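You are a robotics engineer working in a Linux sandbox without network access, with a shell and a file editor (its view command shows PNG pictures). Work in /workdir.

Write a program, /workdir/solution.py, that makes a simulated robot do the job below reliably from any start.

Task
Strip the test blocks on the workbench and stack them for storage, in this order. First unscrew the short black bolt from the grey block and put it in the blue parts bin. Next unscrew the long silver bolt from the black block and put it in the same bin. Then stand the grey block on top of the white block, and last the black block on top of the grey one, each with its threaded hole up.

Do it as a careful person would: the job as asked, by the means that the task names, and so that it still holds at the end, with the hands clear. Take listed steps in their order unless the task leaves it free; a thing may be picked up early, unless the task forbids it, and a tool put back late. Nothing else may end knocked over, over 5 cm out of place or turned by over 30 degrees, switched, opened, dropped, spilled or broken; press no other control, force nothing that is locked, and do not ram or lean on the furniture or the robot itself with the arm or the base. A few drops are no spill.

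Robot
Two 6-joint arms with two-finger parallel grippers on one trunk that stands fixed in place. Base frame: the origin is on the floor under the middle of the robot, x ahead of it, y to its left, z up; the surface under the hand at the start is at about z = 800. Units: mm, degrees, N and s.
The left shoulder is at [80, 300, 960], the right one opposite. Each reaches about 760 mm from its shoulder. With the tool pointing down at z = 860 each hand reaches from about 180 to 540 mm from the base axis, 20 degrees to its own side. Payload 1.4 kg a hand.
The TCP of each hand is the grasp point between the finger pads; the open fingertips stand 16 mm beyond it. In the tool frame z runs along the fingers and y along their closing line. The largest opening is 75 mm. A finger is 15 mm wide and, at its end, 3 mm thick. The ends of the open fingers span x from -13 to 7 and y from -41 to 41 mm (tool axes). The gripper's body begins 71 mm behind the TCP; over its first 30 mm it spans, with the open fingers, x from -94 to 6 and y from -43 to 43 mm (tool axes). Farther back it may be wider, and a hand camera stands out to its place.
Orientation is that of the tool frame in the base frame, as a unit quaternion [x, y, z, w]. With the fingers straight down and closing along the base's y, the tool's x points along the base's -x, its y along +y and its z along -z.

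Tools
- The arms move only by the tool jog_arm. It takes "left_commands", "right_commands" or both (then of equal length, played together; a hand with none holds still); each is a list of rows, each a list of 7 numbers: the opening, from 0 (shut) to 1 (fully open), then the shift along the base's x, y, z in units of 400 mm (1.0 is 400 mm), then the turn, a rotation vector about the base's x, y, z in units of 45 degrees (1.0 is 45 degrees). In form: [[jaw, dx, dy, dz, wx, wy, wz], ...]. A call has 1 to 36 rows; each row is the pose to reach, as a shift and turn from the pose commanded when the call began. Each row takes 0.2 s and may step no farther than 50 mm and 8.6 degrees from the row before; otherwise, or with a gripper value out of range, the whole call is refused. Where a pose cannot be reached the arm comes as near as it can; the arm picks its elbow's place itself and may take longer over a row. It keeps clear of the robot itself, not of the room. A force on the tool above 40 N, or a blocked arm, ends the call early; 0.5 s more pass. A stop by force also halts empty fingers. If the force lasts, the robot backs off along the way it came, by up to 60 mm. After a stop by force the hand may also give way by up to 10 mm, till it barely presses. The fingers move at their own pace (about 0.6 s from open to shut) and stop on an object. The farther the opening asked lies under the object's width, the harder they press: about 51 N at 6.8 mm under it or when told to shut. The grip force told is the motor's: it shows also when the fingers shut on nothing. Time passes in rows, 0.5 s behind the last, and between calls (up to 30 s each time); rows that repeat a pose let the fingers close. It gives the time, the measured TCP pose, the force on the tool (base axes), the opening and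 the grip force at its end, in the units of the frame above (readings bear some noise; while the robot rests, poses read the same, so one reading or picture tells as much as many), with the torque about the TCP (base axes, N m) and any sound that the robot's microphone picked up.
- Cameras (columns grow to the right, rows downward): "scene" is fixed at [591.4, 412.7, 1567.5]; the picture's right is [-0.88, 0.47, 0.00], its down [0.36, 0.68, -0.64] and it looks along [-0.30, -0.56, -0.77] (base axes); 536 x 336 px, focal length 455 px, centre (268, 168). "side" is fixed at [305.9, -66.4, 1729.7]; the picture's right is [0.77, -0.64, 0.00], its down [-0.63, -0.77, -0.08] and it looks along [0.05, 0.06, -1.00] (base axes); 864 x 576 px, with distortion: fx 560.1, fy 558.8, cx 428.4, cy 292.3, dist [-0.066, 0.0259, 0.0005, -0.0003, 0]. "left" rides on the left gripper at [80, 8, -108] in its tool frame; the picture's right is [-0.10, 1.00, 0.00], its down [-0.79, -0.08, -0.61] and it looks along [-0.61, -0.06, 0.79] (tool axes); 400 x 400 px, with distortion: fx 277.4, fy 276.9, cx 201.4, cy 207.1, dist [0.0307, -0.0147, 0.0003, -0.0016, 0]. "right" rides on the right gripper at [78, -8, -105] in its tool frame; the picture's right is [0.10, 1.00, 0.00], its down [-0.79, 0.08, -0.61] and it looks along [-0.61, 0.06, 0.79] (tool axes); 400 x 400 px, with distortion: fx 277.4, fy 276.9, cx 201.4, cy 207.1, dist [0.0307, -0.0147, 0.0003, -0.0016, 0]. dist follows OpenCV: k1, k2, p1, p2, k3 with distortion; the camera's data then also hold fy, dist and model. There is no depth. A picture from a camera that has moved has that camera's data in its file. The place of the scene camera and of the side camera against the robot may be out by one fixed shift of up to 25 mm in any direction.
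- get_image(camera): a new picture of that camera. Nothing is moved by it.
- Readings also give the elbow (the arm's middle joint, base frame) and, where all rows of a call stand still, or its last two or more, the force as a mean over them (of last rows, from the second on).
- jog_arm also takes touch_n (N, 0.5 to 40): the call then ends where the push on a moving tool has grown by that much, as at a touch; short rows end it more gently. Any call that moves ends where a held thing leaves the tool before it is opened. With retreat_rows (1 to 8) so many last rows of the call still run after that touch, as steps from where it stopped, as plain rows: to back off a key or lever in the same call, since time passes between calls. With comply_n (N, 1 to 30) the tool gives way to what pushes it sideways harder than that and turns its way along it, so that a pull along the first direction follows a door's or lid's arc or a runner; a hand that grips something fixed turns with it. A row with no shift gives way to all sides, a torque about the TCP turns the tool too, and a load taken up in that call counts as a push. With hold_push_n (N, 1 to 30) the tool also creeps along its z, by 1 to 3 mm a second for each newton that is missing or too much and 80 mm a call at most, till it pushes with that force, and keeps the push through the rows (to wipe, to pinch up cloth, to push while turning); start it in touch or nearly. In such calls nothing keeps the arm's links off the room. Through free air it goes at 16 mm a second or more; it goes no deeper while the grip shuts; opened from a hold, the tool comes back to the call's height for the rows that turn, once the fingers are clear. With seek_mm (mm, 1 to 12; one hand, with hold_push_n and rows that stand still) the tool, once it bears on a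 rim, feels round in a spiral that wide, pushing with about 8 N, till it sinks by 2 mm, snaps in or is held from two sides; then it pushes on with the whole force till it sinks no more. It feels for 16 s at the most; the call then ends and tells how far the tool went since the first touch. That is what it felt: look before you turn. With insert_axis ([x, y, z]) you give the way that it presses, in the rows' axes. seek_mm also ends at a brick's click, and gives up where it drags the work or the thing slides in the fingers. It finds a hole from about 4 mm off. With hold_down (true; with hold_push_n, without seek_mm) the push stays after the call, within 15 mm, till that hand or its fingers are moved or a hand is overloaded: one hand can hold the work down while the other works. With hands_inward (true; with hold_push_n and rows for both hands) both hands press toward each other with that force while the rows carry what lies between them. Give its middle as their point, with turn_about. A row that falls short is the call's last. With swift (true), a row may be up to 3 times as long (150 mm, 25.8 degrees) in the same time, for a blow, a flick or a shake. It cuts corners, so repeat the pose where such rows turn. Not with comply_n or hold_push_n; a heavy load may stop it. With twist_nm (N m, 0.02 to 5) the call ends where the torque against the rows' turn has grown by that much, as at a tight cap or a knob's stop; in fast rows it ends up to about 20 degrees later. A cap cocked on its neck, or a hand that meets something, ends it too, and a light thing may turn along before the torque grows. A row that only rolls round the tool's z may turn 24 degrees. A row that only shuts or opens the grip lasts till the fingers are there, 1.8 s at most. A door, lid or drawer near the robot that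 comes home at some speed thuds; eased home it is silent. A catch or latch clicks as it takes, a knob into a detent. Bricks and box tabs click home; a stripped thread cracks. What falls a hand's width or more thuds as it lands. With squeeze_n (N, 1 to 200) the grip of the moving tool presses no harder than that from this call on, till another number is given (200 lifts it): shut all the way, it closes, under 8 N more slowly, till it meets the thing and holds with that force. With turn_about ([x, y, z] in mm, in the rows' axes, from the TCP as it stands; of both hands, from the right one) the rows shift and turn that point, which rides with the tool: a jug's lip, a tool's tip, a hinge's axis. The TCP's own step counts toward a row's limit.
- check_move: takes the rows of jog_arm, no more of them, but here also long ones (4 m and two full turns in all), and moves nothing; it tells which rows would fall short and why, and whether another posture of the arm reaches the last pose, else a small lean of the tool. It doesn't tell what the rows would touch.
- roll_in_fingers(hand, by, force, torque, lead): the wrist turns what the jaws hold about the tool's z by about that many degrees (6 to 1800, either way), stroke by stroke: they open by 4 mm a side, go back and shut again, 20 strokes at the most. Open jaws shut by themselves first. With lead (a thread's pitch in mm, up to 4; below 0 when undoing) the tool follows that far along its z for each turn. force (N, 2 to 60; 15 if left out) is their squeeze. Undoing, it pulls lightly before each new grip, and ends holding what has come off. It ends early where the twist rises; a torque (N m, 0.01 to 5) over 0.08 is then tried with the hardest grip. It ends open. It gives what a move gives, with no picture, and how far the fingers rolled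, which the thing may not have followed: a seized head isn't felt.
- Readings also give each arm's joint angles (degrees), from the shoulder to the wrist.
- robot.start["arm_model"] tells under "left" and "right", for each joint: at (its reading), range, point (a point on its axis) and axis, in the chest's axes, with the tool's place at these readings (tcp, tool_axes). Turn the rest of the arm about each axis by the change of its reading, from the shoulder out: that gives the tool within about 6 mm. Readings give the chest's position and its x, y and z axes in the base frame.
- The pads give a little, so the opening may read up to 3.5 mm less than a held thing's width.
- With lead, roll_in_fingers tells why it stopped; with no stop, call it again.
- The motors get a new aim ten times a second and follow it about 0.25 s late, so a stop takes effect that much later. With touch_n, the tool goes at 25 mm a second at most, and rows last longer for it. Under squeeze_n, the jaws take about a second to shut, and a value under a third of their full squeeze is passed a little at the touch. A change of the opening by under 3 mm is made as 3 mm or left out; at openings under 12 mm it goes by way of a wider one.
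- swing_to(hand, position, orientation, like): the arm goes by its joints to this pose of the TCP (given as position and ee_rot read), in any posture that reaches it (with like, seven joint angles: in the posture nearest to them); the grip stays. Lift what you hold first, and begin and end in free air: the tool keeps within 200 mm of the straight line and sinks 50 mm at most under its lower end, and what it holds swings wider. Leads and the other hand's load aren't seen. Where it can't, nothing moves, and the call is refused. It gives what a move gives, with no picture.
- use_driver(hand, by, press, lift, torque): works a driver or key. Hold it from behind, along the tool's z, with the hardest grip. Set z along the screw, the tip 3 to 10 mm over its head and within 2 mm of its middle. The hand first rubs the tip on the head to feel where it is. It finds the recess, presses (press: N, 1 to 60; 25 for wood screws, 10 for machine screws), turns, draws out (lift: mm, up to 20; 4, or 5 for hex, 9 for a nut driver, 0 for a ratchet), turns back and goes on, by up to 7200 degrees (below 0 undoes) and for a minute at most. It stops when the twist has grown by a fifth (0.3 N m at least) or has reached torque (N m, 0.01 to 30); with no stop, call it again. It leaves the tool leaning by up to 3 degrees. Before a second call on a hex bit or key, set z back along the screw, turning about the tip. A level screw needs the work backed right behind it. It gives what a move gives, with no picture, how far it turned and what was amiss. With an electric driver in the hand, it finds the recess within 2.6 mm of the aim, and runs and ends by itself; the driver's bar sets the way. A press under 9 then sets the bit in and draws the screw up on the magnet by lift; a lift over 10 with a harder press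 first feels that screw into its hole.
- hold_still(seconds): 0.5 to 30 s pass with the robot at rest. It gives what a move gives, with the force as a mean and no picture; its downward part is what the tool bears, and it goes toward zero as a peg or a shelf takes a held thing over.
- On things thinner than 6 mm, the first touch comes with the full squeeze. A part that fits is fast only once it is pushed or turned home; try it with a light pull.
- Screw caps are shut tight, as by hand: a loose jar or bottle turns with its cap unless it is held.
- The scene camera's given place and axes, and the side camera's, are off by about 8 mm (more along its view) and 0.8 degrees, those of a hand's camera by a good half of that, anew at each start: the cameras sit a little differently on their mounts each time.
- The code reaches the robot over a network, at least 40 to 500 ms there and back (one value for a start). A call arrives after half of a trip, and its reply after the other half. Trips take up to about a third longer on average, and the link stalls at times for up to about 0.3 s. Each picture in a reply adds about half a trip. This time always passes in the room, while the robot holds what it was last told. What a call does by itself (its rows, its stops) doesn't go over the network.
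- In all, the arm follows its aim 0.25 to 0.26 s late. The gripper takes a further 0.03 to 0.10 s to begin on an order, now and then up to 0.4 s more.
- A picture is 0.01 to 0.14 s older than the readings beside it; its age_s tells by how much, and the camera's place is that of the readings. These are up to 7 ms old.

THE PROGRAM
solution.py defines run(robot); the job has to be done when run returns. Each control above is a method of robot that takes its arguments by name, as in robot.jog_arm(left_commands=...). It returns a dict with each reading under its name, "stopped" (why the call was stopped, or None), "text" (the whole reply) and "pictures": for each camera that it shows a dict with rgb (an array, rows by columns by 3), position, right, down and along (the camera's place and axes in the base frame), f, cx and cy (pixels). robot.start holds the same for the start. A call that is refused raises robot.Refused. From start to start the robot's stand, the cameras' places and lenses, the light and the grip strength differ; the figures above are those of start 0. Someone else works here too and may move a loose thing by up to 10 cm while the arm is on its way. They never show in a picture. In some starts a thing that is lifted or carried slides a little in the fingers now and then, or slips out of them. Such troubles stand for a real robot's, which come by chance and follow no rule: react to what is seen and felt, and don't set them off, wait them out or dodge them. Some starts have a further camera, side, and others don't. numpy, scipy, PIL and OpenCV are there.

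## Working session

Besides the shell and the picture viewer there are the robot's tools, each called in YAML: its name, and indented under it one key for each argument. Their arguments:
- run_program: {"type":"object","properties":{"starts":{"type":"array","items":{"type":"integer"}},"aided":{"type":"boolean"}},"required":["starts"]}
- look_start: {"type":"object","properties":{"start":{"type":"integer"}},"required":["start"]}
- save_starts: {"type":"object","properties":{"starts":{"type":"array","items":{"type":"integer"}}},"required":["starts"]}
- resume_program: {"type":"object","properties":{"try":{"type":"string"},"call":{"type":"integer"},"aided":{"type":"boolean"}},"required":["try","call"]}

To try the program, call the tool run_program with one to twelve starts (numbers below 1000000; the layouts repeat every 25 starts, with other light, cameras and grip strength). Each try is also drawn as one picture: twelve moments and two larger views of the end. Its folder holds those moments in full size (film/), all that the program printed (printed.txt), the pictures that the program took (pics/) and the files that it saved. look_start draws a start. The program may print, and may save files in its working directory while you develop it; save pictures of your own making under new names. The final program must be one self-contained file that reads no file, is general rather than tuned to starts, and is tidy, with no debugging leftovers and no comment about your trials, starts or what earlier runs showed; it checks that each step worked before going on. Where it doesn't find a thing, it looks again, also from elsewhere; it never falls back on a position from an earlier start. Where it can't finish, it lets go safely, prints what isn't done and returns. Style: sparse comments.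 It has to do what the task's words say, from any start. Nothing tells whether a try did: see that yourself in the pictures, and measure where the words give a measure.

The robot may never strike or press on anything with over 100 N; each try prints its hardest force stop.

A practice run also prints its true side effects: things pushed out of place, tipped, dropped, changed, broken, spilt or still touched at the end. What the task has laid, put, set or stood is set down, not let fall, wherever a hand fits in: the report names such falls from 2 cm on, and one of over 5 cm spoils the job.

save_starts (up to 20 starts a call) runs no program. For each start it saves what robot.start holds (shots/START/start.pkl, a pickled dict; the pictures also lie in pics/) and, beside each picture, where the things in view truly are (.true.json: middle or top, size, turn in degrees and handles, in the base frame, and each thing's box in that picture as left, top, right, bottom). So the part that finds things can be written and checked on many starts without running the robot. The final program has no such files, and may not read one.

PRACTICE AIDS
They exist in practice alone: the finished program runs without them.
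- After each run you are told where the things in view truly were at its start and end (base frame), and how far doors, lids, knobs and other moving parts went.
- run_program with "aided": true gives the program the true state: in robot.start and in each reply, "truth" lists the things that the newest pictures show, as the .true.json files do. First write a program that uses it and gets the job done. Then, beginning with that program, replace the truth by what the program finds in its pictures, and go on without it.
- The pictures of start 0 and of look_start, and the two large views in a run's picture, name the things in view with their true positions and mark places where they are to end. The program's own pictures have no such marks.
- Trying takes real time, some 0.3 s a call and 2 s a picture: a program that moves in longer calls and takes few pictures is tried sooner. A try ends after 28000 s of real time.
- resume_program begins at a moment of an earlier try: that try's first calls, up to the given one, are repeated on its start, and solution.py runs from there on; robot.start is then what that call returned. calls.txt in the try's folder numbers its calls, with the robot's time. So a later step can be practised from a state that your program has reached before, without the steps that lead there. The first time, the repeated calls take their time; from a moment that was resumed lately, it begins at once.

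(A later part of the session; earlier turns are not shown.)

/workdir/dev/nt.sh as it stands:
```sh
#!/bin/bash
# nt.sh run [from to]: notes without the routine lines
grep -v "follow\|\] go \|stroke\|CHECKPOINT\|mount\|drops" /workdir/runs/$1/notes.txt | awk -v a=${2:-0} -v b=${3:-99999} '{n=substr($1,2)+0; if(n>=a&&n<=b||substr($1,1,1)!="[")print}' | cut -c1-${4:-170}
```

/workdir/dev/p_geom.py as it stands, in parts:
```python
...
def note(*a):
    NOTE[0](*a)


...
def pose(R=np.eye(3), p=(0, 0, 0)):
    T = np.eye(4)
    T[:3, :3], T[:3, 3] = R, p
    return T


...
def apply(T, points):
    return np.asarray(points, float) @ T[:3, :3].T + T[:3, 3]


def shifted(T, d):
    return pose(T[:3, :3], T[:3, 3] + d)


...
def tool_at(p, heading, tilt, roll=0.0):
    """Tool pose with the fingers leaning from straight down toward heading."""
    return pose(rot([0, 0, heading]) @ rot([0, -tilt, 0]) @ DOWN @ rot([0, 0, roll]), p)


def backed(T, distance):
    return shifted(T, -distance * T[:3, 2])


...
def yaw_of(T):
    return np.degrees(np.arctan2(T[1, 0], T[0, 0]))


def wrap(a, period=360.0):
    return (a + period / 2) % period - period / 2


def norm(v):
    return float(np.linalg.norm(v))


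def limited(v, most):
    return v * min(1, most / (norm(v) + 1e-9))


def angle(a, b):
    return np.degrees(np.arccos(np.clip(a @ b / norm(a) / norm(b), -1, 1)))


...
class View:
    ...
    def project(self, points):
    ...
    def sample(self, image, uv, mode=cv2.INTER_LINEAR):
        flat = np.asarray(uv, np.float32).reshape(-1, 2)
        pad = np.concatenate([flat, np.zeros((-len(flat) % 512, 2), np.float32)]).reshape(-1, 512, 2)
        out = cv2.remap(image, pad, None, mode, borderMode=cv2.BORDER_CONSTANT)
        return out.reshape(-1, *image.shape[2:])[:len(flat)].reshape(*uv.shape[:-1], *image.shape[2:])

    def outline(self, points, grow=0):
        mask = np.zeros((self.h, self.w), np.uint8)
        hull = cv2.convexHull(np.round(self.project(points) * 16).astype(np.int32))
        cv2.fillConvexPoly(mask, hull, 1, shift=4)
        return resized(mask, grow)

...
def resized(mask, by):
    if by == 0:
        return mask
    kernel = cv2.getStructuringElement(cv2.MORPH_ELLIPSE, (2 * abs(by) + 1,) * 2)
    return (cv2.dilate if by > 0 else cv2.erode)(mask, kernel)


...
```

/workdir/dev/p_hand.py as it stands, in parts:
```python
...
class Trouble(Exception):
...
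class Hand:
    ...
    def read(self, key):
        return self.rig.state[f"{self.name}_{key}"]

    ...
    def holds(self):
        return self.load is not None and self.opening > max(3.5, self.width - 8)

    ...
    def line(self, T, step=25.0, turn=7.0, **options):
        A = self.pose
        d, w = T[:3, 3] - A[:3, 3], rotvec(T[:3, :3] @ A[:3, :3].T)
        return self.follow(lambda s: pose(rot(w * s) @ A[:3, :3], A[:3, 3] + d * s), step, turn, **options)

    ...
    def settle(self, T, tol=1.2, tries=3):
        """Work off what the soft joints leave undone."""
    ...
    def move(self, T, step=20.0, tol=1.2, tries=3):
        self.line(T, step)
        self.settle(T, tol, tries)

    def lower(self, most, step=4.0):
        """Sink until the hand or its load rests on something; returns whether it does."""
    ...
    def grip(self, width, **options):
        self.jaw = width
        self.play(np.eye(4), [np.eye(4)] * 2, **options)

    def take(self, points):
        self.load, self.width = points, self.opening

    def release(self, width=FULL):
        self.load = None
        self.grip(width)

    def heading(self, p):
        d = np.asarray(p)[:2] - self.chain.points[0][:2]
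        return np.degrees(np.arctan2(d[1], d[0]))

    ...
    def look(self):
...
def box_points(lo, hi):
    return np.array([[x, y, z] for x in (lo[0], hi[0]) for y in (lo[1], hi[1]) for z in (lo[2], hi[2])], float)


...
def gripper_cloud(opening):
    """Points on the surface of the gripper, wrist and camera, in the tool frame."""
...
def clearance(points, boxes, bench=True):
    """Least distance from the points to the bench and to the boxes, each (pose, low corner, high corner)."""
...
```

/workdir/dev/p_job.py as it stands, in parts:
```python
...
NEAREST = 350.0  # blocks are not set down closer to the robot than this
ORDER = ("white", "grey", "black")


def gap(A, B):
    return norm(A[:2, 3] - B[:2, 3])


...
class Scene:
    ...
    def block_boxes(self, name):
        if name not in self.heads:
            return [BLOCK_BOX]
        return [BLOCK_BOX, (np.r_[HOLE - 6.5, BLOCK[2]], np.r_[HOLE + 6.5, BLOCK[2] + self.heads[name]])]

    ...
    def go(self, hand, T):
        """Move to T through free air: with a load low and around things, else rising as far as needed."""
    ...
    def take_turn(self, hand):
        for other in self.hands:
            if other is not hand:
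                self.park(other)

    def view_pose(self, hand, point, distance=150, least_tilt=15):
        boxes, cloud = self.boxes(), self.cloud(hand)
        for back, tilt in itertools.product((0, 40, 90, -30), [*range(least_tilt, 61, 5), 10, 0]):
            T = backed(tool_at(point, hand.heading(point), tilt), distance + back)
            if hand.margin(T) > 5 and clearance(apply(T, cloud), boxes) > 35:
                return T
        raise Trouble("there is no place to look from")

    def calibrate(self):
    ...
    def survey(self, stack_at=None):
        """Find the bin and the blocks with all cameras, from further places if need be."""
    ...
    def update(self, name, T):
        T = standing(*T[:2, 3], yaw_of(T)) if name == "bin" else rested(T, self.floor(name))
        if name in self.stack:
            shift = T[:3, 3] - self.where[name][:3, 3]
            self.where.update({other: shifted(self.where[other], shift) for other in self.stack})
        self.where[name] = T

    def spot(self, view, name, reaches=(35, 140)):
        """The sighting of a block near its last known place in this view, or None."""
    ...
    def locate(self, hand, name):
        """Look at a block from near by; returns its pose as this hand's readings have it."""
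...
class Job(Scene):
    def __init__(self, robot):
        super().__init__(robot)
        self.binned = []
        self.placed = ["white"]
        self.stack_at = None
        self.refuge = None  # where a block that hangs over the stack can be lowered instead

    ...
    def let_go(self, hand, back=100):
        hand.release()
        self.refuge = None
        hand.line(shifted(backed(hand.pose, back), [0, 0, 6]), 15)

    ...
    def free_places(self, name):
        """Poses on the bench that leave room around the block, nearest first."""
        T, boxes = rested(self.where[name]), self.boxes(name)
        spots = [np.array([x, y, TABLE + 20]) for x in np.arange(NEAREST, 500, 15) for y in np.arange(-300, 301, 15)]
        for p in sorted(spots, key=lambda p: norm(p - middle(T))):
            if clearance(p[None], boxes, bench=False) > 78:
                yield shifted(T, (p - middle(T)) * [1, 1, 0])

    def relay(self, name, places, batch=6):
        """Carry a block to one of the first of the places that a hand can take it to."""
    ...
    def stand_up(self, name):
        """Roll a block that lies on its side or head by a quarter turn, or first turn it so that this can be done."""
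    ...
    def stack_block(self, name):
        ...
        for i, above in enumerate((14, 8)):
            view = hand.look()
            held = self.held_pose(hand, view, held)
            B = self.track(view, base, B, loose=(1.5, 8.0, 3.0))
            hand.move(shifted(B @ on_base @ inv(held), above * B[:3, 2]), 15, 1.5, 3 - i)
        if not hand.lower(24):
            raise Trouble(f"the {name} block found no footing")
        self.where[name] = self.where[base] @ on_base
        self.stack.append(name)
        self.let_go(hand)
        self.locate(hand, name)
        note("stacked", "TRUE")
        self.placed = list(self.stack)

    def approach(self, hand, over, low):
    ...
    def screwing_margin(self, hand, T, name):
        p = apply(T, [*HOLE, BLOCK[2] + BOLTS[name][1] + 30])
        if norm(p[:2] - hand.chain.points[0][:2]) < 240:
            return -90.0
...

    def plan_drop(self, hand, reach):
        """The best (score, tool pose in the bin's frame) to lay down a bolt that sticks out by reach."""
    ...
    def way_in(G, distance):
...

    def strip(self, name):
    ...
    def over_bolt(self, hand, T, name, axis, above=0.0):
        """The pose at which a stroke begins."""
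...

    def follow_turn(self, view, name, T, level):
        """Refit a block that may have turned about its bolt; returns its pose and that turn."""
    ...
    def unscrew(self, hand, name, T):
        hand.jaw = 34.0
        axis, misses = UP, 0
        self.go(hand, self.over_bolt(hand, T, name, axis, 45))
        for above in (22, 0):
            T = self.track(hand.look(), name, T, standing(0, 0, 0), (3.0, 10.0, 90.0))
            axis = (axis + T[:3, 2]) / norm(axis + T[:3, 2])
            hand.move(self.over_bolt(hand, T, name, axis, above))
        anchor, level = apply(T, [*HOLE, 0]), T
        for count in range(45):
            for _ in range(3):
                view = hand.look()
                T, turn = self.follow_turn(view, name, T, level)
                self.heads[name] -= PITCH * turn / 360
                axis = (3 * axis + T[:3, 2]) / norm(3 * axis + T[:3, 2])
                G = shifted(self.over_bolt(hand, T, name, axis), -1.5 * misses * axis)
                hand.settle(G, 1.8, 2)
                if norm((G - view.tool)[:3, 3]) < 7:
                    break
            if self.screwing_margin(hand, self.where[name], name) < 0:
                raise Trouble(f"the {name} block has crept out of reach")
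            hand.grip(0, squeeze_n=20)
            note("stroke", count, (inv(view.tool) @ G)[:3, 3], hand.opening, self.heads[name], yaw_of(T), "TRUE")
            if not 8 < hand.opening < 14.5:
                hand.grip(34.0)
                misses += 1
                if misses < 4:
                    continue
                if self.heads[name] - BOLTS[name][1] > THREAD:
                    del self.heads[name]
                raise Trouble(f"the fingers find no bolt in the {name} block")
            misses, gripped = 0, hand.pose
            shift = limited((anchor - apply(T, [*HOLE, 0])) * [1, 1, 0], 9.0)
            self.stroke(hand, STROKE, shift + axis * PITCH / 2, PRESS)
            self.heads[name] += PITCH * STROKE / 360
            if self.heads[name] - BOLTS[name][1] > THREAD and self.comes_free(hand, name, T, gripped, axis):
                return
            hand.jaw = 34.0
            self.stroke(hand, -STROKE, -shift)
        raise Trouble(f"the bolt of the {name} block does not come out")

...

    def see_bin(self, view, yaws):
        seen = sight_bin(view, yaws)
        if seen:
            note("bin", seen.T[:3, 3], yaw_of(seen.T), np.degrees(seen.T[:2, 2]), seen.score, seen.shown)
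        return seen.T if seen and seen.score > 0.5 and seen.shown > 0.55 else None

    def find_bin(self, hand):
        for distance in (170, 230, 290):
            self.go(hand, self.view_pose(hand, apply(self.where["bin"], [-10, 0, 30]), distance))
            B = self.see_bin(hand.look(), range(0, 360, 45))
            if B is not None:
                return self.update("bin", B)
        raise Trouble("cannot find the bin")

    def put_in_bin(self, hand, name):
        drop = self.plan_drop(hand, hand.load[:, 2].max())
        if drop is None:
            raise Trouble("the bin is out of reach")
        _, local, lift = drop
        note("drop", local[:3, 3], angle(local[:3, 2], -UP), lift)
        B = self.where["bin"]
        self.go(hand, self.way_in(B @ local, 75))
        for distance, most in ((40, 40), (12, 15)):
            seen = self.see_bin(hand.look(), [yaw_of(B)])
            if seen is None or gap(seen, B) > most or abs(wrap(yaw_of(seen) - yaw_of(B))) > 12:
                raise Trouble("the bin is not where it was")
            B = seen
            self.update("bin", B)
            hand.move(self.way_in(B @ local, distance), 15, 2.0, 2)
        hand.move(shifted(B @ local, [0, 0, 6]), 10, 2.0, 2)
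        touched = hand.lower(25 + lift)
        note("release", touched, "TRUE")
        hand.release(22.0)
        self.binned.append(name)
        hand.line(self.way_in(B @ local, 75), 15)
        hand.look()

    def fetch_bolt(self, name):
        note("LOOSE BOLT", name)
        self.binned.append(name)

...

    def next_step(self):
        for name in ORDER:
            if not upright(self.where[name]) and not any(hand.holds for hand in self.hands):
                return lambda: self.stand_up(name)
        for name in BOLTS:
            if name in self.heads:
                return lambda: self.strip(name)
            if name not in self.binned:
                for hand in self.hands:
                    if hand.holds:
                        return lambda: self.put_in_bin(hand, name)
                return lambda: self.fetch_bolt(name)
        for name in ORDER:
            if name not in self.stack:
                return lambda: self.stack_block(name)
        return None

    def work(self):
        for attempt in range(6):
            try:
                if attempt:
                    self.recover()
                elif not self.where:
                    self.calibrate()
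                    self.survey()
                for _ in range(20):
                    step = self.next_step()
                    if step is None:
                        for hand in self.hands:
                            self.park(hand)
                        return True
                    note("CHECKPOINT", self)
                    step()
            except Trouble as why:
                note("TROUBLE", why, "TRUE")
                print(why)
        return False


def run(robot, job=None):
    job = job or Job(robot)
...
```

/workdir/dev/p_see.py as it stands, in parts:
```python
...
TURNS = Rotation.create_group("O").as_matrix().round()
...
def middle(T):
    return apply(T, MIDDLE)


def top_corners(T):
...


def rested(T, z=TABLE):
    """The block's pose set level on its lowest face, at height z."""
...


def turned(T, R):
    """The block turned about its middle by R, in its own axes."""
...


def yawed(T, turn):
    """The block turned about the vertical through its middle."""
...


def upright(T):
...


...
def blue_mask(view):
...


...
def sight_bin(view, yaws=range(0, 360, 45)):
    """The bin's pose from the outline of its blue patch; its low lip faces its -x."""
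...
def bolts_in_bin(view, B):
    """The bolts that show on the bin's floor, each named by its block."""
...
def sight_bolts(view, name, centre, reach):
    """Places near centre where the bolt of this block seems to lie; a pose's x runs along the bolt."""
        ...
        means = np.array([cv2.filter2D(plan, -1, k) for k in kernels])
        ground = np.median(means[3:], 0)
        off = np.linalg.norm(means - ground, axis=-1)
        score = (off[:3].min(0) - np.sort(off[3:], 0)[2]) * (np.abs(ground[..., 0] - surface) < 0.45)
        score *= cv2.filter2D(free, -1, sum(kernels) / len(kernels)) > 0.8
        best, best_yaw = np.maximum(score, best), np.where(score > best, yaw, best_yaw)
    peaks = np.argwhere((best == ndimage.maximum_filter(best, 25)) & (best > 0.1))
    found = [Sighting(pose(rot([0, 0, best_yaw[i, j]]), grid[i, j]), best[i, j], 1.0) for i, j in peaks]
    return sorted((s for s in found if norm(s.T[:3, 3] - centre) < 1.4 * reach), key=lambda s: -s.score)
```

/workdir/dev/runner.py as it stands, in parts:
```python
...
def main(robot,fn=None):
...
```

```bash
cd /workdir/dev && python - <<'EOF'
s=open('p_job.py').read()

# aim correction against creep
old=s[s.index("        anchor, level = apply(T, [*HOLE, 0]), T\n"):s.index("            if self.screwing_margin(hand, self.where[name], name) < 0:")]
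new='''        foot = lambda T: apply(T, [*HOLE, 0]) * [1, 1, 0]
        anchor, level, due, bias = foot(T), T, None, np.zeros(3)
        for count in range(45):
            for _ in range(3):
                view = hand.look()
                T, turn = self.follow_turn(view, name, T, level)
                if due is not None:  # a grip beside the bolt's axis makes the block creep
                    bias, due = limited(bias + 0.3 * limited(due - foot(T), 6.0), 3.5), None
                self.heads[name] -= PITCH * turn / 360
                axis = (3 * axis + T[:3, 2]) / norm(3 * axis + T[:3, 2])
                G = shifted(self.over_bolt(hand, T, name, axis), bias - 1.5 * misses * axis)
                hand.settle(G, 1.8, 2)
                if norm((G - view.tool)[:3, 3]) < 7:
                    break
'''
s=s.replace(old,new)
s=s.replace('''            shift = limited((anchor - apply(T, [*HOLE, 0])) * [1, 1, 0], 9.0)
''','''            shift = limited(anchor - foot(T), 9.0)
            due = foot(T) + 0.3 * shift
''')
s=s.replace('''note("stroke", count, (inv(view.tool) @ G)[:3, 3],''','''note("stroke", count, (inv(view.tool) @ G)[:3, 3], bias,''')

old=s[s.index("    def see_bin(self, view, yaws):"):s.index("    def next_step(self):")]
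new='''    def see_bin(self, view, yaws):
        seen = sight_bin(view, yaws)
        if seen:
            note("bin", seen.T[:3, 3], yaw_of(seen.T), np.degrees(seen.T[:2, 2]), seen.score, seen.shown)
        return seen.T if seen and seen.score > 0.5 and seen.shown > 0.55 else None

    def find_bin(self, hand, least_tilt=15):
        """Look at the bin; returns the bolts that show in it."""
        self.take_turn(hand)
        for distance in (170, 230, 290):
            self.go(hand, self.view_pose(hand, apply(self.where["bin"], [-10, 0, 30]), distance, least_tilt))
            view = hand.look()
            B = self.see_bin(view, range(0, 360, 45))
            if B is not None:
                self.update("bin", B)
                return bolts_in_bin(view, B)
        raise Trouble("cannot find the bin")

    def put_in_bin(self, hand, name):
        drop = self.plan_drop(hand, hand.load[:, 2].max())
        if drop is None:
            raise Trouble("the bin is out of reach")
        _, local, lift = drop
        note("drop", local[:3, 3], angle(local[:3, 2], -UP), lift)
        B = self.where["bin"]
        self.go(hand, self.way_in(B @ local, 75))
        for distance, most in ((40, 40), (12, 15)):
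            seen = self.see_bin(hand.look(), [yaw_of(B)])
            if seen is None or gap(seen, B) > most or abs(wrap(yaw_of(seen) - yaw_of(B))) > 12:
                raise Trouble("the bin is not where it was")
            B = seen
            self.update("bin", B)
            hand.move(self.way_in(B @ local, distance), 15, 2.0, 2)
        hand.move(shifted(B @ local, [0, 0, 6]), 10, 2.0, 2)
        touched = hand.lower(25 + lift)
        note("release", touched, "TRUE")
        hand.release(22.0)
        hand.line(self.way_in(B @ local, 75), 15)
        view = hand.look()
        B = self.see_bin(view, [yaw_of(B)])
        if B is not None and name in bolts_in_bin(view, B):
            self.binned.append(name)

    def fetch_bolt(self, name):
        """Find a bolt that is neither in its block nor in a hand, and pick it up unless it lies in the bin."""
        bin_at, block_at = self.where["bin"][:3, 3], self.where[name][:3, 3]
        hands = sorted(self.hands, key=lambda hand: -hand.sign * bin_at[1])
        for hand in hands:
            hand.jaw = FULL
            if name in self.find_bin(hand, 0):
                return self.binned.append(name)
        between = (block_at + bin_at) / 2
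        for aside in ((0, 0), (-110, 0), (0, 130), (0, -130), (110, 0), (-110, 150), (-110, -150)):
            point = np.array([*(between[:2] + aside), TABLE])
            for hand in hands:
                P = self.search_bolt(hand, name, point)
                if P is not None:
                    return self.pinch_bolt(name, P)
        self.binned.append(name)
        self.undone.append(f"the bolt of the {name} block was lost and is not seen in the bin")

    def search_bolt(self, hand, name, point):
        """Look for the bolt on the bench around point and on the blocks."""
        self.take_turn(hand)
        self.go(hand, self.view_pose(hand, point, 150, 0))
        view, found = hand.look(), []
        covered = resized(blue_mask(view), 2)
        for block in ORDER:
            seen = self.spot(view, block, [35])
            T = seen.T if seen else self.where[block]
            for lo, hi in self.block_boxes(block):
                covered |= view.outline(apply(T, box_points(lo, hi)), 2 if seen else 14)
            if seen and block not in self.heads:
                found += sight_bolts(view, name, top_corners(T).mean(0) + 3 * UP, 17)
        for seen in sight_bolts(view, name, point + 4 * UP, 140):
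            if not view.sample(covered, view.project(apply(seen.T, [[-8, 0, 0], [0, 0, 0], [8, 0, 0]]))).any():
                found.append(seen)
        note("search", point, *[f"{s.score:.2f}{s.T[:3, 3].round()}" for s in found])
        best = max(found, key=lambda s: s.score, default=None)
        return best.T if best and best.score > BOLT_CONTRAST[name] else None

    def plan_pinch(self, hand, P):
        """The best (score, tool pose in the bolt's frame) to take a lying bolt between the fingertips."""
        boxes, cloud, plans = self.boxes(), gripper_cloud(30), []
        for side, skew, tilt in itertools.product((0, 180), (0, 20, -20, 40, -40), range(-40, 41, 10)):
            local = backed(tool_at([0, 0, 0], side + skew, tilt), 13)
            way = [backed(P @ local, d) for d in (0, 30, 60, 90)]
            margin = min(hand.margin(way[0]) - 6, hand.margin(way[-1]) - 2)
            if margin >= 0:
                room = min(clearance(apply(shifted(T, 8 * UP), cloud), boxes, bench=False) for T in way) - 1
                if room >= 0:
                    plans.append((min(margin, 10) + min(room, 10) - 0.2 * abs(skew) - 0.15 * abs(tilt), local))
        return max(plans, key=lambda p: p[0], default=None)

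    def pinch_bolt(self, name, P):
        plans = [(plan, hand) for hand in self.hands if (plan := self.plan_pinch(hand, P))]
        if not plans:
            block = min(ORDER[1:], key=lambda block: gap(self.where[block], P))
            places = (Q for Q in self.free_places(block) if gap(Q, P) > 130)
            if gap(self.where[block], P) > 110 or not self.relay(block, places):
                raise Trouble(f"the bolt of the {name} block lies where the fingers cannot take it")
            return
        (_, local), hand = max(plans, key=lambda p: p[0][0])
        self.take_turn(hand)
        hand.jaw = 30.0
        self.go(hand, backed(P @ local, 90))
        for on, reach in ((45, 32), (14, 12)):
            seen = sight_bolts(hand.look(), name, P[:3, 3], reach)
            note("pinch", *[f"{s.score:.2f}{s.T[:3, 3].round()}y{yaw_of(s.T):.0f}" for s in seen], "TRUE")
            if not seen or seen[0].score < 0.6 * BOLT_CONTRAST[name]:
                raise Trouble(f"the bolt of the {name} block is not where it was")
            P = pose(rot([0, 0, wrap(yaw_of(seen[0].T) - yaw_of(P), 180)]) @ P[:3, :3], seen[0].T[:3, 3])
            hand.move(shifted(backed(P @ local, on - 14), 14 * UP), 15, 1.5)
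        hand.lower(30)
        hand.line(shifted(hand.pose, 7 * UP), 4.0)
        hand.grip(0, squeeze_n=200)
        note("pinched", hand.opening, "TRUE")
        if not 4 < hand.opening < 14.5:
            raise Trouble(f"the grip on the bolt of the {name} block failed")
        hand.take(np.linspace([-1, 0, 0], [1, 0, 0], 7) @ local[:3, :3] * BOLTS[name][0] / 2 + [0, 0, 13])
        hand.move(backed(hand.pose, 40), 10, 5.0, 1)

    # The whole job

    def recover(self):
        """Get the hands free and clear after a mishap, and take stock."""
        for hand in self.hands:
            if hand.holds and hand.opening < 20:
                hand.line(shifted(hand.pose, [0, 0, 30]))
                return self.find_bin(hand)
            self.empty(hand)
        self.survey(self.stack_at)
        self.placed = min(self.placed, len(self.stack))

    def empty(self, hand):
        if hand.holds:
            if self.refuge is not None:
                hand.line(shifted(hand.pose, [0, 0, 12]))
                hand.line(pose(hand.pose[:3, :3], [*self.refuge[:2, 3], hand.pose[2, 3]]), 15)
            hand.lower(250, 7.0)
        if hand.pose[2, 3] < 1030:
            hand.release(FULL if hand.opening > 40 else max(hand.opening, 22.0))
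            hand.line(backed(hand.pose, 50), 15)
            hand.line(shifted(hand.pose, [0, 0, 40]))
        hand.load, hand.jaw, self.refuge = None, FULL, None

    def unstack(self):
        """Take off a block that has come to lie on the stack without being set there."""
        if not self.relay(self.stack[-1], self.free_places(self.stack[-1])):
            self.placed = len(self.stack)

'''
s=s.replace(old,new)
old=s[s.index("    def next_step(self):"):]
new='''    def next_step(self):
        """What is to be done next, in words and as a function."""
        busy = [hand for hand in self.hands if hand.holds]
        if len(self.stack) > self.placed:
            return f"setting the {self.stack[-1]} block squarely on the stack", self.unstack
        for name in ORDER:
            if not upright(self.where[name]) and not busy:
                return f"standing up the {name} block", lambda: self.stand_up(name)
        for name in BOLTS:
            if name in self.heads:
                return f"unscrewing the bolt of the {name} block", lambda: self.strip(name)
            if name not in self.binned:
                step = (lambda: self.put_in_bin(busy[0], name)) if busy else (lambda: self.fetch_bolt(name))
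                return f"putting the bolt of the {name} block in the bin", step
        for name in ORDER:
            if name not in self.stack:
                return f"stacking the {name} block", lambda: self.stack_block(name)
        return None, None

    def work(self):
        doing, troubles = "finding the blocks and the bin", 0
        for _ in range(60):
            try:
                if self.upset:
                    self.recover()
                elif not self.where:
                    self.calibrate()
                    self.survey()
                self.upset = False
                doing, step = self.next_step()
                if step is None:
                    return
                note("CHECKPOINT", self)
                step()
            except MISHAPS as why:
                note("TROUBLE", why, "TRUE", *([] if isinstance(why, Trouble) else [__import__("traceback").format_exc()]))
                print(f"Trouble while {doing}: {why}")
                self.upset, troubles = True, troubles + 1
                if troubles == 12:
                    break
        self.undone.append(f"{doing}, and all that comes after it")

    def finish(self):
        for hand in self.hands:
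            for step in (self.empty, self.park) if self.upset else (self.park,):
                try:
                    step(hand)
                except MISHAPS as why:
                    print(f"Trouble while clearing the {hand.name} hand: {why}")


def run(robot, job=None):
    job = job or Job(robot)
    job.work()
    job.finish()
    print("Not done: " + "; ".join(job.undone) if job.undone else "Done.")
'''
s=s.replace(old,new)
s=s.replace('''        self.placed = ["white"]
''','''        self.placed = 1  # how many blocks of the stack are known to be well set
        self.undone, self.upset = [], False
''')
s=s.replace('''        self.stack.append(name)
        self.let_go(hand)
        self.locate(hand, name)
        note("stacked", "TRUE")
        self.placed = list(self.stack)
''','''        self.stack.append(name)
        self.placed = len(self.stack)
        self.let_go(hand)
        self.locate(hand, name)
        note("stacked", "TRUE")
''')
s=s.replace('''ORDER = ("white", "grey", "black")
''','''ORDER = ("white", "grey", "black")
BOLT_CONTRAST = {"grey": 0.4, "black": 0.2}
MISHAPS = (Trouble, ArithmeticError, LookupError, TypeError, ValueError, cv2.error)
''')
open('p_job.py','w').write(s)
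EOF
python -c "import p_job"; cat /workdir/runs/014_start2/notes.txt | head; ls /workdir/runs/016_start5
```

```text
[160 335s v-1] resumed /workdir/runs/013_start2/job_160.pkl 335.30 335.30
[160 335s v-1] go right [440. -30. 930.] spare 3.00 0 13
[161 339s v-1] TRUTH test[369,-25,834]y-83t0 short[439,-33,919]y-175t15 parts[589,-50,838]y-90t0 test[430,-150,834]y-90t0 long[422,-168,880]y-90t0 test[550,170,834]y-90t0
[162 341s v-1] TRUTH short[445,-14,805]y-103t85
[163 343s v-1] dropped short[445,-14,805]y-103t85
[163 343s v-1] go right [432.9 -41.9 928.2] spare 10.53 0 8
[165 344s v0] go right [ 407.5  -59.5 1003.2] spare 12.24 0 8
[167 346s v1] go right [ 371.3  -84.5 1073.1] spare 67.02 0 8
[169 347s v2] go right [ 305. -415. 1080.] spare 127.34 0 8
[170 350s v2] go left [426.3  -9.9 925.9] spare 6.64 0 8
calls.txt
film
film.png
job_15.pkl
job_163.pkl
job_183.pkl
job_295.pkl
job_319.pkl
job_364.pkl
job_48.pkl
notes.txt
pics
printed.txt
solution.py
views.pkl
```

```bash
cd /workdir && echo /workdir/runs/016_start5/job_163.pkl > dev/resume.txt && cat > solution.py <<'EOF'
import sys; sys.path.insert(0,'/workdir/dev'); import runner
from p_job import *
def test(robot,job):
    job.placed,job.undone,job.upset=1,[],False
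    hand=[h for h in job.hands if h.holds][0]
    name='grey' if 'grey' not in job.binned else 'black'
    job.go(hand,tool_at([450,-50,920],hand.heading([450,-50]),15))
    hand.release(20.0); job.upset=True
    old=job.next_step
    job.next_step=lambda: (None,None) if name in job.binned else old()
    job.work(); print(job.undone)
def run(robot): runner.main(robot,test)
EOF
```

```text
(no output)
```

resume_program:
  try: "016_start5"
  call: 163
  aided: true

```text
start 5: the program ran to its end; ended at 357 s after 14 calls; force stops 0; side effects: bolt black was dropped, not set down; short bolt was let fall 10 cm into its place; picture: runs/017_start5/film.png
truly, at the start (base frame, mm): test block middle [430.0, 50.0, 834.0], turned -90.0 degrees; short bolt middle [422.0, 32.0, 870.0], turned -90.0 degrees; parts bin middle [589.0, -50.0, 838.0], turned -90.0 degrees; test block middle [430.0, -150.0, 834.0], turned -90.0 degrees; long bolt middle [422.0, -168.0, 880.0], turned -90.0 degrees; test block middle [550.0, 170.0, 834.0], turned -90.0 degrees; dowel pin middle [572.0, -629.0, 831.0], turned -90.0 degrees; dowel pin middle [572.0, -657.0, 831.0], turned -90.0 degrees; pin rack middle [572.0, -685.0, 811.0], turned -90.0 degrees
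truly, at the end (base frame, mm): test block middle [375.0, -44.0, 834.0], turned -95.0 degrees; short bolt middle [466.0, -26.0, 805.0], turned 150.0 degrees; parts bin middle [589.0, -50.0, 838.0], turned -90.0 degrees; test block middle [430.0, -150.0, 834.0], turned -90.0 degrees; long bolt middle [422.0, -168.0, 880.0], turned -90.0 degrees; test block middle [550.0, 170.0, 834.0], turned -90.0 degrees; dowel pin middle [572.0, -629.0, 831.0], turned -90.0 degrees; dowel pin middle [572.0, -657.0, 831.0], turned -90.0 degrees
truly, parts that move: vise release button slides from 0 (shut) to 6 (open) mm: -0 at the start, -0 to -0 on the way, -0 at the end
1]
                                  ~~~~~~~~~~~^^^^^^^^^^^^^^^^^^^^^^^^^^^^^^^^^^^^^
AttributeError: Can't get local object 'test.<locals>.<lambda>'
```

```bash
cd /workdir && sed -i 's/    old=job.next_step/    old=Job.next_step/; s/    job.next_step=lambda: (None,None) if name in job.binned else old()/    Job.next_step=lambda s: (None,None) if name in job.binned else old(s)/' solution.py && cat solution.py
```

```text
import sys; sys.path.insert(0,'/workdir/dev'); import runner
from p_job import *
def test(robot,job):
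    job.placed,job.undone,job.upset=1,[],False
    hand=[h for h in job.hands if h.holds][0]
    name='grey' if 'grey' not in job.binned else 'black'
    job.go(hand,tool_at([450,-50,920],hand.heading([450,-50]),15))
    hand.release(20.0); job.upset=True
    old=Job.next_step
    Job.next_step=lambda s: (None,None) if name in job.binned else old(s)
    job.work(); print(job.undone)
def run(robot): runner.main(robot,test)
```

resume_program:
  try: "016_start5"
  call: 163
  aided: true

```text
start 5: the program ran to its end; ended at 434 s after 60 calls; force stops 0; side effects: none; picture: runs/018_start5/film.png
truly, at the start (base frame, mm): test block middle [430.0, 50.0, 834.0], turned -90.0 degrees; short bolt middle [422.0, 32.0, 870.0], turned -90.0 degrees; parts bin middle [589.0, -50.0, 838.0], turned -90.0 degrees; test block middle [430.0, -150.0, 834.0], turned -90.0 degrees; long bolt middle [422.0, -168.0, 880.0], turned -90.0 degrees; test block middle [550.0, 170.0, 834.0], turned -90.0 degrees; dowel pin middle [572.0, -629.0, 831.0], turned -90.0 degrees; dowel pin middle [572.0, -657.0, 831.0], turned -90.0 degrees; pin rack middle [572.0, -685.0, 811.0], turned -90.0 degrees
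truly, at the end (base frame, mm): test block middle [375.0, -44.0, 834.0], turned -95.0 degrees; short bolt middle [591.0, -54.0, 808.0], turned 92.0 degrees; parts bin middle [589.0, -51.0, 838.0], turned -90.0 degrees; test block middle [430.0, -150.0, 834.0], turned -90.0 degrees; long bolt middle [422.0, -168.0, 880.0], turned -90.0 degrees; test block middle [550.0, 170.0, 834.0], turned -90.0 degrees; vise release button middle [865.0, -23.0, 848.0], slid to -0.0 (shut 0.0, open 6.0); vise handle middle [914.0, -136.0, 847.0], turned to 0.0 degrees (shut 0.0, open 360.0); vise jaw middle [914.0, 46.0, 833.0], slid to 61.6 (shut 0.0, open 97.0)
truly, parts that move: vise release button slides from 0 (shut) to 6 (open) mm: -0 at the start, -0 to -0 on the way, -0 at the end; vise handle turns from 0 (shut) to 360 (open) degrees: 0 at the start, 0 to 0 on the way, 0 at the end; vise jaw slides from 0 (shut) to 97 (open) mm: 61.6 at the start, 61.6 to 61.6 on the way, 61.6 at the end
[]
```

```bash
cd /workdir && dev/nt.sh 018_start5 0 999 190
```

```text
[163 334s v-1] resumed /workdir/runs/016_start5/job_163.pkl 333.90 333.90
[164 338s v-1] TRUTH test[375,-44,834]y-95t0 short[451,-46,912]y-178t18 parts[589,-50,838]y-90t0 test[430,-150,834]y-90t0 long[422,-168,880]y-90t0 test[550,170,834]y-90t0
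[165 339s v-1] TRUTH short[466,-26,805]y150t85
[177 356s v1] elect white 0.23[560 174 800]y-2 0.01[ 681 -194  800]y-91 0.28[561 163 800]y1 0.28[568 166 800]y0
[177 356s v1] elect grey 0.50[375 -39 800]y-6 0.51[385 -57 800]y-6 0.19[387 -58 800]y-5 0.27[393 -49 800]y-5
[177 356s v1] elect black 0.38[ 428 -146  800]y-0 0.42[ 438 -164  800]y-1 0.28[ 445 -160  800]y1 0.26[ 449 -157  800]y1
[177 356s v1] elect bin 0.42[585 -44 800]y-0 0.44[596 -68 800]y-1 0.24[597 -58 800]y0 0.21[610 -64 800]y0
[179 370s v2] bin [589.1 -56.9 804.5] -0.46 [-2.2  0.6] 0.72 1.01
[179 370s v2] areas {'grey': 0, 'black': 0}
[182 378s v3] bin [588.4 -49.7 805.4] -0.81 [-1.9 -0.5] 0.74 0.99
[182 378s v3] areas {'grey': 0, 'black': 0}
[185 387s v4] spot grey 35 [383.3 -31.7 800.9] 174.27 [-3.3  0.1] s 0.31 0.39 0.64 0.35
[185 387s v4] search [489.2 -53.6 800. ] 1.34[469. -34. 804.]
[187 392s v5] pinch 1.35[469. -28. 804.]y50 0.23[495.  -1. 804.]y30 0.22[490. -19. 804.]y40 0.14[469.  10. 804.]y100 short[466,-26,805]y150t85
[190 395s v6] pinch 1.26[470. -26. 804.]y60 short[466,-26,805]y150t85
[202 409s v6] pinched 4.60 short[468,-28,805]y155t84
[203 410s v6] TRUTH short[461,-32,836]y156t83
[204 411s v6] drop [-7.8  0.  32.5] 30.00 12
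[205 415s v6] TRUTH short[548,-47,921]y82t101
[206 415s v7] bin [591.2 -55.7 806.2] -1.24 [-1.4  1.9] 0.85 0.92
[207 416s v7] TRUTH short[567,-51,898]y79t104
[210 418s v8] bin [589.2 -52.6 804. ] -1.52 [-0.1  1.5] 0.75 0.89
[211 420s v8] TRUTH short[579,-52,839]y81t101
[217 426s v8] TRUTH short[588,-53,814]y80t102
[220 430s v8] release True short[589,-52,812]y80t103 parts[590,-50,838]y-90t0
[223 434s v9] bin [588.9 -53.5 806.3] -1.07 [-1.4  2.3] 0.84 0.89
[223 434s v9] areas {'grey': 160, 'black': 0}
[223 434s v9] real time 61.14
```

```bash
cd /workdir && sed -i 's/self.opening > max(3.5, self.width - 8)/self.opening > max(2.5, self.width - 8)/' dev/p_hand.py && sed -i 's/if not 4 < hand.opening < 14.5:/if not 3 < hand.opening < 14.5:/' dev/p_job.py && echo /workdir/runs/016_start5/job_295.pkl > dev/resume.txt && sed -i 's/\[450,-50,920\],hand.heading(\[450,-50\])/[470,-120,930],hand.heading([470,-120])/' solution.py
```

```text
(no output)
```

resume_program:
  try: "016_start5"
  call: 295
  aided: true

```text
start 5: the program ran to its end; ended at 732 s after 68 calls; force stops 0; side effects: none; picture: runs/019_start5/film.png
truly, at the start (base frame, mm): test block middle [430.0, 50.0, 834.0], turned -90.0 degrees; short bolt middle [422.0, 32.0, 870.0], turned -90.0 degrees; parts bin middle [589.0, -50.0, 838.0], turned -90.0 degrees; test block middle [430.0, -150.0, 834.0], turned -90.0 degrees; long bolt middle [422.0, -168.0, 880.0], turned -90.0 degrees; test block middle [550.0, 170.0, 834.0], turned -90.0 degrees; dowel pin middle [572.0, -629.0, 831.0], turned -90.0 degrees; dowel pin middle [572.0, -657.0, 831.0], turned -90.0 degrees; pin rack middle [572.0, -685.0, 811.0], turned -90.0 degrees
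truly, at the end (base frame, mm): test block middle [370.0, -43.0, 834.0], turned -91.0 degrees; short bolt middle [570.0, -35.0, 808.0], turned -93.0 degrees; parts bin middle [590.0, -49.0, 838.0], turned -90.0 degrees; test block middle [433.0, -164.0, 834.0], turned -102.0 degrees; long bolt middle [573.0, -44.0, 807.0], turned 2.0 degrees; test block middle [550.0, 170.0, 834.0], turned -90.0 degrees; vise release button middle [865.0, -23.0, 848.0], slid to -0.0 (shut 0.0, open 6.0); vise handle middle [914.0, -136.0, 847.0], turned to 0.0 degrees (shut 0.0, open 360.0); vise jaw middle [914.0, 46.0, 833.0], slid to 61.6 (shut 0.0, open 97.0); dowel pin middle [572.0, -629.0, 831.0], turned -90.0 degrees; dowel pin middle [572.0, -657.0, 831.0], turned -90.0 degrees
truly, parts that move: vise handle turns from 0 (shut) to 360 (open) degrees: 0 at the start, 0 to 0 on the way, 0 at the end; vise release button slides from 0 (shut) to 6 (open) mm: -0 at the start, -0 to -0 on the way, -0 at the end; vise jaw slides from 0 (shut) to 97 (open) mm: 61.6 at the start, 61.6 to 61.6 on the way, 61.6 at the end
[]
```

```bash
cd /workdir && dev/nt.sh 019_start5 0 999 190 | grep -v elect
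```

```text
[295 617s v-1] resumed /workdir/runs/016_start5/job_295.pkl 617.30 617.30
[296 621s v-1] TRUTH test[375,-44,834]y-95t0 short[571,-48,808]y-84t84 parts[591,-50,838]y-90t0 test[433,-164,834]y-102t0 long[475,-122,905]y172t16 test[550,170,834]y-90t0
[297 623s v-1] TRUTH long[483,-72,804]y-61t87
[311 654s v2] bin [589.5 -56.7 806.2] 0.57 [-1.7 -0. ] 0.70 0.99
[311 654s v2] areas {'grey': 213, 'black': 0}
[314 662s v3] bin [587.  -47.5 804.1] -1.16 [-1.3 -0.4] 0.74 0.99
[314 662s v3] areas {'grey': 210, 'black': 0}
[317 670s v4] spot white 35 [554.8 163.3 786.9] -1.42 [0.1 1.6] s 0.63 0.41 1.14 0.29
[317 670s v4] search [ 518.7 -114.1  800. ] 0.46[485. -77. 804.] 0.36[697. -99. 804.] 0.15[ 654. -123.  804.] 0.12[ 534. -261.  804.] 0.11[457. -73. 804.] 0.10[ 518. -251.  804.]
[320 681s v5] pinch 0.40[488. -73. 804.]y110 0.12[518. -58. 804.]y40 0.11[461. -65. 804.]y0 long[483,-72,804]y-61t87
[325 686s v6] pinch 0.52[491. -74. 804.]y110 long[483,-72,804]y-61t87
[338 701s v6] pinched 4.60 long[489,-70,805]y-7t87
[339 702s v6] TRUTH long[478,-52,820]y-14t86
[340 703s v6] drop [-16.2   0.   38.3] 40.00 12
[341 708s v6] TRUTH long[525,-46,933]y132t96
[342 708s v7] bin [589.  -45.8 805.2] -0.55 [-0.3 -1.8] 0.80 0.81
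[343 710s v7] TRUTH long[547,-51,879]y137t96
[346 711s v8] bin [589.2 -46.7 805.4] 0.35 [ 1.4 -0.5] 0.64 0.93
[347 713s v8] TRUTH long[568,-48,851]y117t95
[354 720s v8] TRUTH long[577,-49,822]y110t94
[360 727s v8] release True short[571,-46,809]y-89t93 parts[591,-50,838]y-90t0 long[578,-50,823]y119t97
[363 731s v9] bin [587.6 -46.9 806. ] -1.01 [ 0.6 -1.3] 0.83 0.94
[363 731s v9] areas {'grey': 223, 'black': 183}
[363 731s v9] real time 79.05
```

```bash
cd /workdir && python - <<'EOF'
s=open('dev/p_job.py').read()
s=s.replace('''        best = max(found, key=lambda s: s.score, default=None)
        return best.T if best and best.score > BOLT_CONTRAST[name] else None
''','''        found = [s for s in found if s.score > BOLT_CONTRAST[name] and all(gap(s.T, P) > 30 for P in self.dead_ends)]
        return max(found, key=lambda s: s.score).T if found else None
''')
s=s.replace('''            if gap(self.where[block], P) > 110 or not self.relay(block, places):
                raise Trouble(f"the bolt of the {name} block lies where the fingers cannot take it")
            return
''','''            if gap(self.where[block], P) > 110 or not self.relay(block, places):
                self.dead_ends.append(P)
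            return
''')
s=s.replace('''                raise Trouble(f"the bolt of the {name} block is not where it was")
''','''                return self.dead_ends.append(P)
''')
s=s.replace('''        self.undone, self.upset = [], False
''','''        self.dead_ends = []  # where a bolt seemed to lie but none could be taken
        self.undone, self.upset = [], False
''')
open('dev/p_job.py','w').write(s)
s=open('dev/p_see.py').read()
s=s.replace("norm(s.T[:3, 3] - centre) < 1.4 * reach","norm(s.T[:3, 3] - centre) < reach + 5")
open('dev/p_see.py','w').write(s)
EOF
echo /workdir/runs/016_start5/job_319.pkl > dev/resume.txt && cat > solution.py <<'EOF'
import sys; sys.path.insert(0,'/workdir/dev'); import runner
from p_job import *
def test(robot,job):
    job.placed,job.undone,job.upset,job.dead_ends=1,[],False,[]
    T=job.where['grey']
    ends=[rested(turned(T,R)) for R in TURNS if abs(turned(T,R)[2,2])<0.5][:4]
    P=[yawed(shifted(S,[20,60,0]),a) for S in ends for a in range(0,360,30)]
    g=job.grips
    def grips(self,name):
        T = self.where[name]
        for k, sign in itertools.product(np.nonzero(np.abs(T[2, :3]) < 0.5)[0], (1, -1)):
            heading = np.degrees(np.arctan2(-sign * T[0, k], sign * T[1, k]))
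            for tilt, back in itertools.product(range(-55, 56, 5), (3, 13)):
                yield inv(T) @ backed(tool_at(middle(T), heading, tilt), back), BLOCK[k], 0
    old=Job.grips; Job.grips=grips
    print(job.relay('grey',iter(P),len(P))); Job.grips=old
    job.upset=True; job.stack_at=None
    old2=Job.next_step
    Job.next_step=lambda s: (None,None) if 'grey' in job.stack else old2(s)
    job.work(); print(job.undone)
def run(robot): runner.main(robot,test)
EOF
```

```text
(no output)
```

resume_program:
  try: "016_start5"
  call: 319
  aided: true

```text
start 5: the program ran to its end; ended at 829 s after 130 calls; force stops 0; side effects: none; picture: runs/020_start5/film.png
truly, at the start (base frame, mm): test block middle [430.0, 50.0, 834.0], turned -90.0 degrees; short bolt middle [422.0, 32.0, 870.0], turned -90.0 degrees; parts bin middle [589.0, -50.0, 838.0], turned -90.0 degrees; test block middle [430.0, -150.0, 834.0], turned -90.0 degrees; long bolt middle [422.0, -168.0, 880.0], turned -90.0 degrees; test block middle [550.0, 170.0, 834.0], turned -90.0 degrees; dowel pin middle [572.0, -629.0, 831.0], turned -90.0 degrees; dowel pin middle [572.0, -657.0, 831.0], turned -90.0 degrees; pin rack middle [572.0, -685.0, 811.0], turned -90.0 degrees
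truly, at the end (base frame, mm): test block middle [549.0, 172.0, 900.0], turned 90.0 degrees; short bolt middle [569.0, -42.0, 808.0], turned -103.0 degrees; parts bin middle [592.0, -49.0, 838.0], turned -90.0 degrees; test block middle [433.0, -164.0, 834.0], turned -102.0 degrees; long bolt middle [571.0, -53.0, 807.0], turned -179.0 degrees; test block middle [550.0, 170.0, 834.0], turned -90.0 degrees; dowel pin middle [572.0, -629.0, 831.0], turned -90.0 degrees; dowel pin middle [572.0, -657.0, 831.0], turned -90.0 degrees
truly, parts that move: vise handle turns from 0 (shut) to 360 (open) degrees: 0 at the start, 0 to 0 on the way, 0 at the end; vise release button slides from 0 (shut) to 6 (open) mm: -0 at the start, -0 to -0 on the way, -0 at the end; vise jaw slides from 0 (shut) to 97 (open) mm: 61.6 at the start, 61.6 to 61.6 on the way, 61.6 at the end
True
[]
```

```bash
cd /workdir && dev/nt.sh 020_start5 0 999 190 | head -100
```

```text
[319 647s v-1] resumed /workdir/runs/016_start5/job_319.pkl 646.90 646.80
[320 652s v-1] TRUTH test[375,-44,834]y-95t0 short[569,-42,808]y-103t85 parts[592,-49,838]y-90t0 test[433,-164,834]y-102t0 long[571,-53,807]y-179t87 test[550,170,834]y-90t0
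[322 656s v0] spot grey 35 [378.  -41.7 799.2] -5.87 [ 0.3 -1.3] s 0.83 1.00 0.70 0.18
[322 656s v0] spot black 35 [ 433.2 -162.7  798.4] -12.59 [ 0.1 -1.5] s 0.92 1.00 0.17 0.70
[322 656s v0] shift grey left 43.47 [428.3  26.6 830.9] -61.79 48.78 55.70
[324 661s v1] track grey [-1.  -5.2 -1.7] 0.39 [ 0.3 -0.2] s 0.92 1.00
[329 665s v2] track grey [-1.5 -2.1  1.2] -1.28 [ 0.6 -0.2] s 0.88 1.00
[335 670s v3] track grey [ 0.6 -0.2  0.4] 0.44 [ 0.6 -1.4] s 0.82 1.00
[340 674s v3] pick grey 55.70 55.80 test[375,-44,834]y-95t0
[342 677s v3] TRUTH test[375,-43,861]y-95t1
[343 677s v4] held [ 0.8 -0.2 -0.8] [-0.3  0.3 -0. ] s 0.87 0.74 test[375,-43,861]y-95t1
[344 682s v4] TRUTH test[396,2,869]y-159t82
[345 682s v5] held [ 0.  -0.1  0.3] [0.  0.6 0. ] s 0.84 0.74 test[396,2,869]y-159t82
[346 684s v5] TRUTH test[396,14,840]y-145t88
[365 711s v7] elect white 0.24[558 175 800]y-1 0.01[ 682 -180  800]y94 0.28[561 163 800]y1 0.27[568 168 800]y1
[365 711s v7] elect grey
[365 711s v7] elect black 0.48[ 432 -157  800]y-12 0.50[ 440 -178  800]y-13 0.31[ 448 -173  800]y-11 0.26[ 451 -170  800]y-12
[365 711s v7] elect bin 0.41[589 -42 800]y-0 0.44[598 -67 800]y-1 0.23[599 -57 800]y0 0.21[612 -63 800]y0
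[365 711s v7] elect grey 0.45[429  37 831]y-62 0.43[438  17 831]y-63 0.20[439  21 831]y-61 0.28[445  23 831]y-61
[367 734s v8] spot grey 35 [392.3  22.5 831.4] 28.88 [-4.8  1. ] s 0.48 1.00 0.71 0.27
[367 734s v8] spot grey 140 [392.3  22.5 831.4] 28.88 [-4.8  1. ] s 0.48 1.00 0.71 0.27
[369 737s v9] spot grey 35 [429.6  35.1 828.7] -61.94 [-50.6 -27. ] s 0.80 1.00 0.69 0.00
[369 737s v9] shift grey left 41.58 [410.  15. 800.] 118.24 45.04 55.70
[371 742s v10] track grey [ 1.8 -2.   7.5] -0.02 [-50.6 -26.9] s 0.93 1.00
[376 746s v11] track grey [ 0.3  1.  -0.3] 0.58 [-50.3 -27.4] s 0.91 1.00
[384 752s v12] track grey [-0.2 -2.4 -0.6] -1.55 [-51.  -26.1] s 0.82 0.95
[389 757s v12] pick grey 55.70 55.80 test[396,16,831]y152t90
[393 760s v13] held [1.4 1.7 1.2] [-2.5  1.6 -0.6] s 0.79 0.63 test[397,13,861]y-128t90
[394 768s v13] TRUTH test[407,21,862]y33t7
[395 768s v14] held [-0.2  0.1  1.5] [-1.7  0.6 -0.2] s 0.72 0.68 test[407,21,862]y33t7
[399 772s v14] TRUTH test[406,17,836]y31t3
[407 786s v15] spot white 35 [551.8 174.6 794.8] -1.16 [ 0.  -1.4] s 0.79 1.00 1.17 0.21
[409 789s v16] spot grey 35 [409.5  19.6 798.1] 120.05 [ 0.6 -0.9] s 0.85 1.00 0.69 0.26
[409 789s v16] stack plan 50.40 left 25.00 61.70 178.84
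[411 791s v17] track grey [ 1.7 -2.4 -1. ] 0.09 [ 0.5 -0.4] s 0.95 1.00
[415 794s v18] track grey [-0.8 -3.   0.5] -0.08 [ 0.2 -0.2] s 0.95 1.00
[422 800s v19] track grey [-0.2 -1.1  0.5] -0.13 [0.2 0.1] s 0.88 0.97
[425 803s v19] pick grey 61.70 61.70 test[408,16,834]y31t0
[428 805s v20] held [-0.2 -0.1 -1.3] [-0.7  0.7 -0.6] s 0.79 0.66 test[405,18,860]y31t1
[429 808s v20] TRUTH test[493,72,876]y87t2
[430 809s v20] TRUTH test[497,83,925]y89t1
[432 812s v20] TRUTH test[527,169,944]y89t0
[433 812s v21] held [ 0.1 -0.1 -0.4] [ 0.1 -0.2  0.5] s 0.82 0.66 test[527,169,944]y89t0 test[550,170,834]y-90t0
[433 812s v21] track white [0.4 0.1 2.5] 0.59 [ 0.8 -1.4] s 0.82 0.62
[434 813s v21] TRUTH test[547,168,926]y89t1
[438 816s v22] held [ 0.  -0.1  0.5] [0.2 0.4 0.4] s 0.84 0.66 test[550,171,909]y89t1 test[550,170,834]y-90t0
[438 816s v22] track white [-0.3 -0.6 -0.5] 0.26 [ 0.8 -1.4] s 0.71 0.41
[440 818s v22] TRUTH test[550,172,901]y91t0
[449 829s v23] spot grey 35 [549.4 177.5 864.2] 179.02 [-2.1 -0.4] s 0.82 1.00 0.69 0.25
[449 829s v23] stacked test[549,172,900]y90t4
[449 829s v23] real time 128.85
```

```bash
cd /workdir && cat > solution.py <<'EOF'
import sys; sys.path.insert(0,'/workdir/dev'); import runner
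def run(robot): runner.main(robot)
EOF
df -h /workdir | tail -1; du -sh runs
```

```text
/dev/vda        252G  3.7G   78G   5% /
1.2G	runs
```

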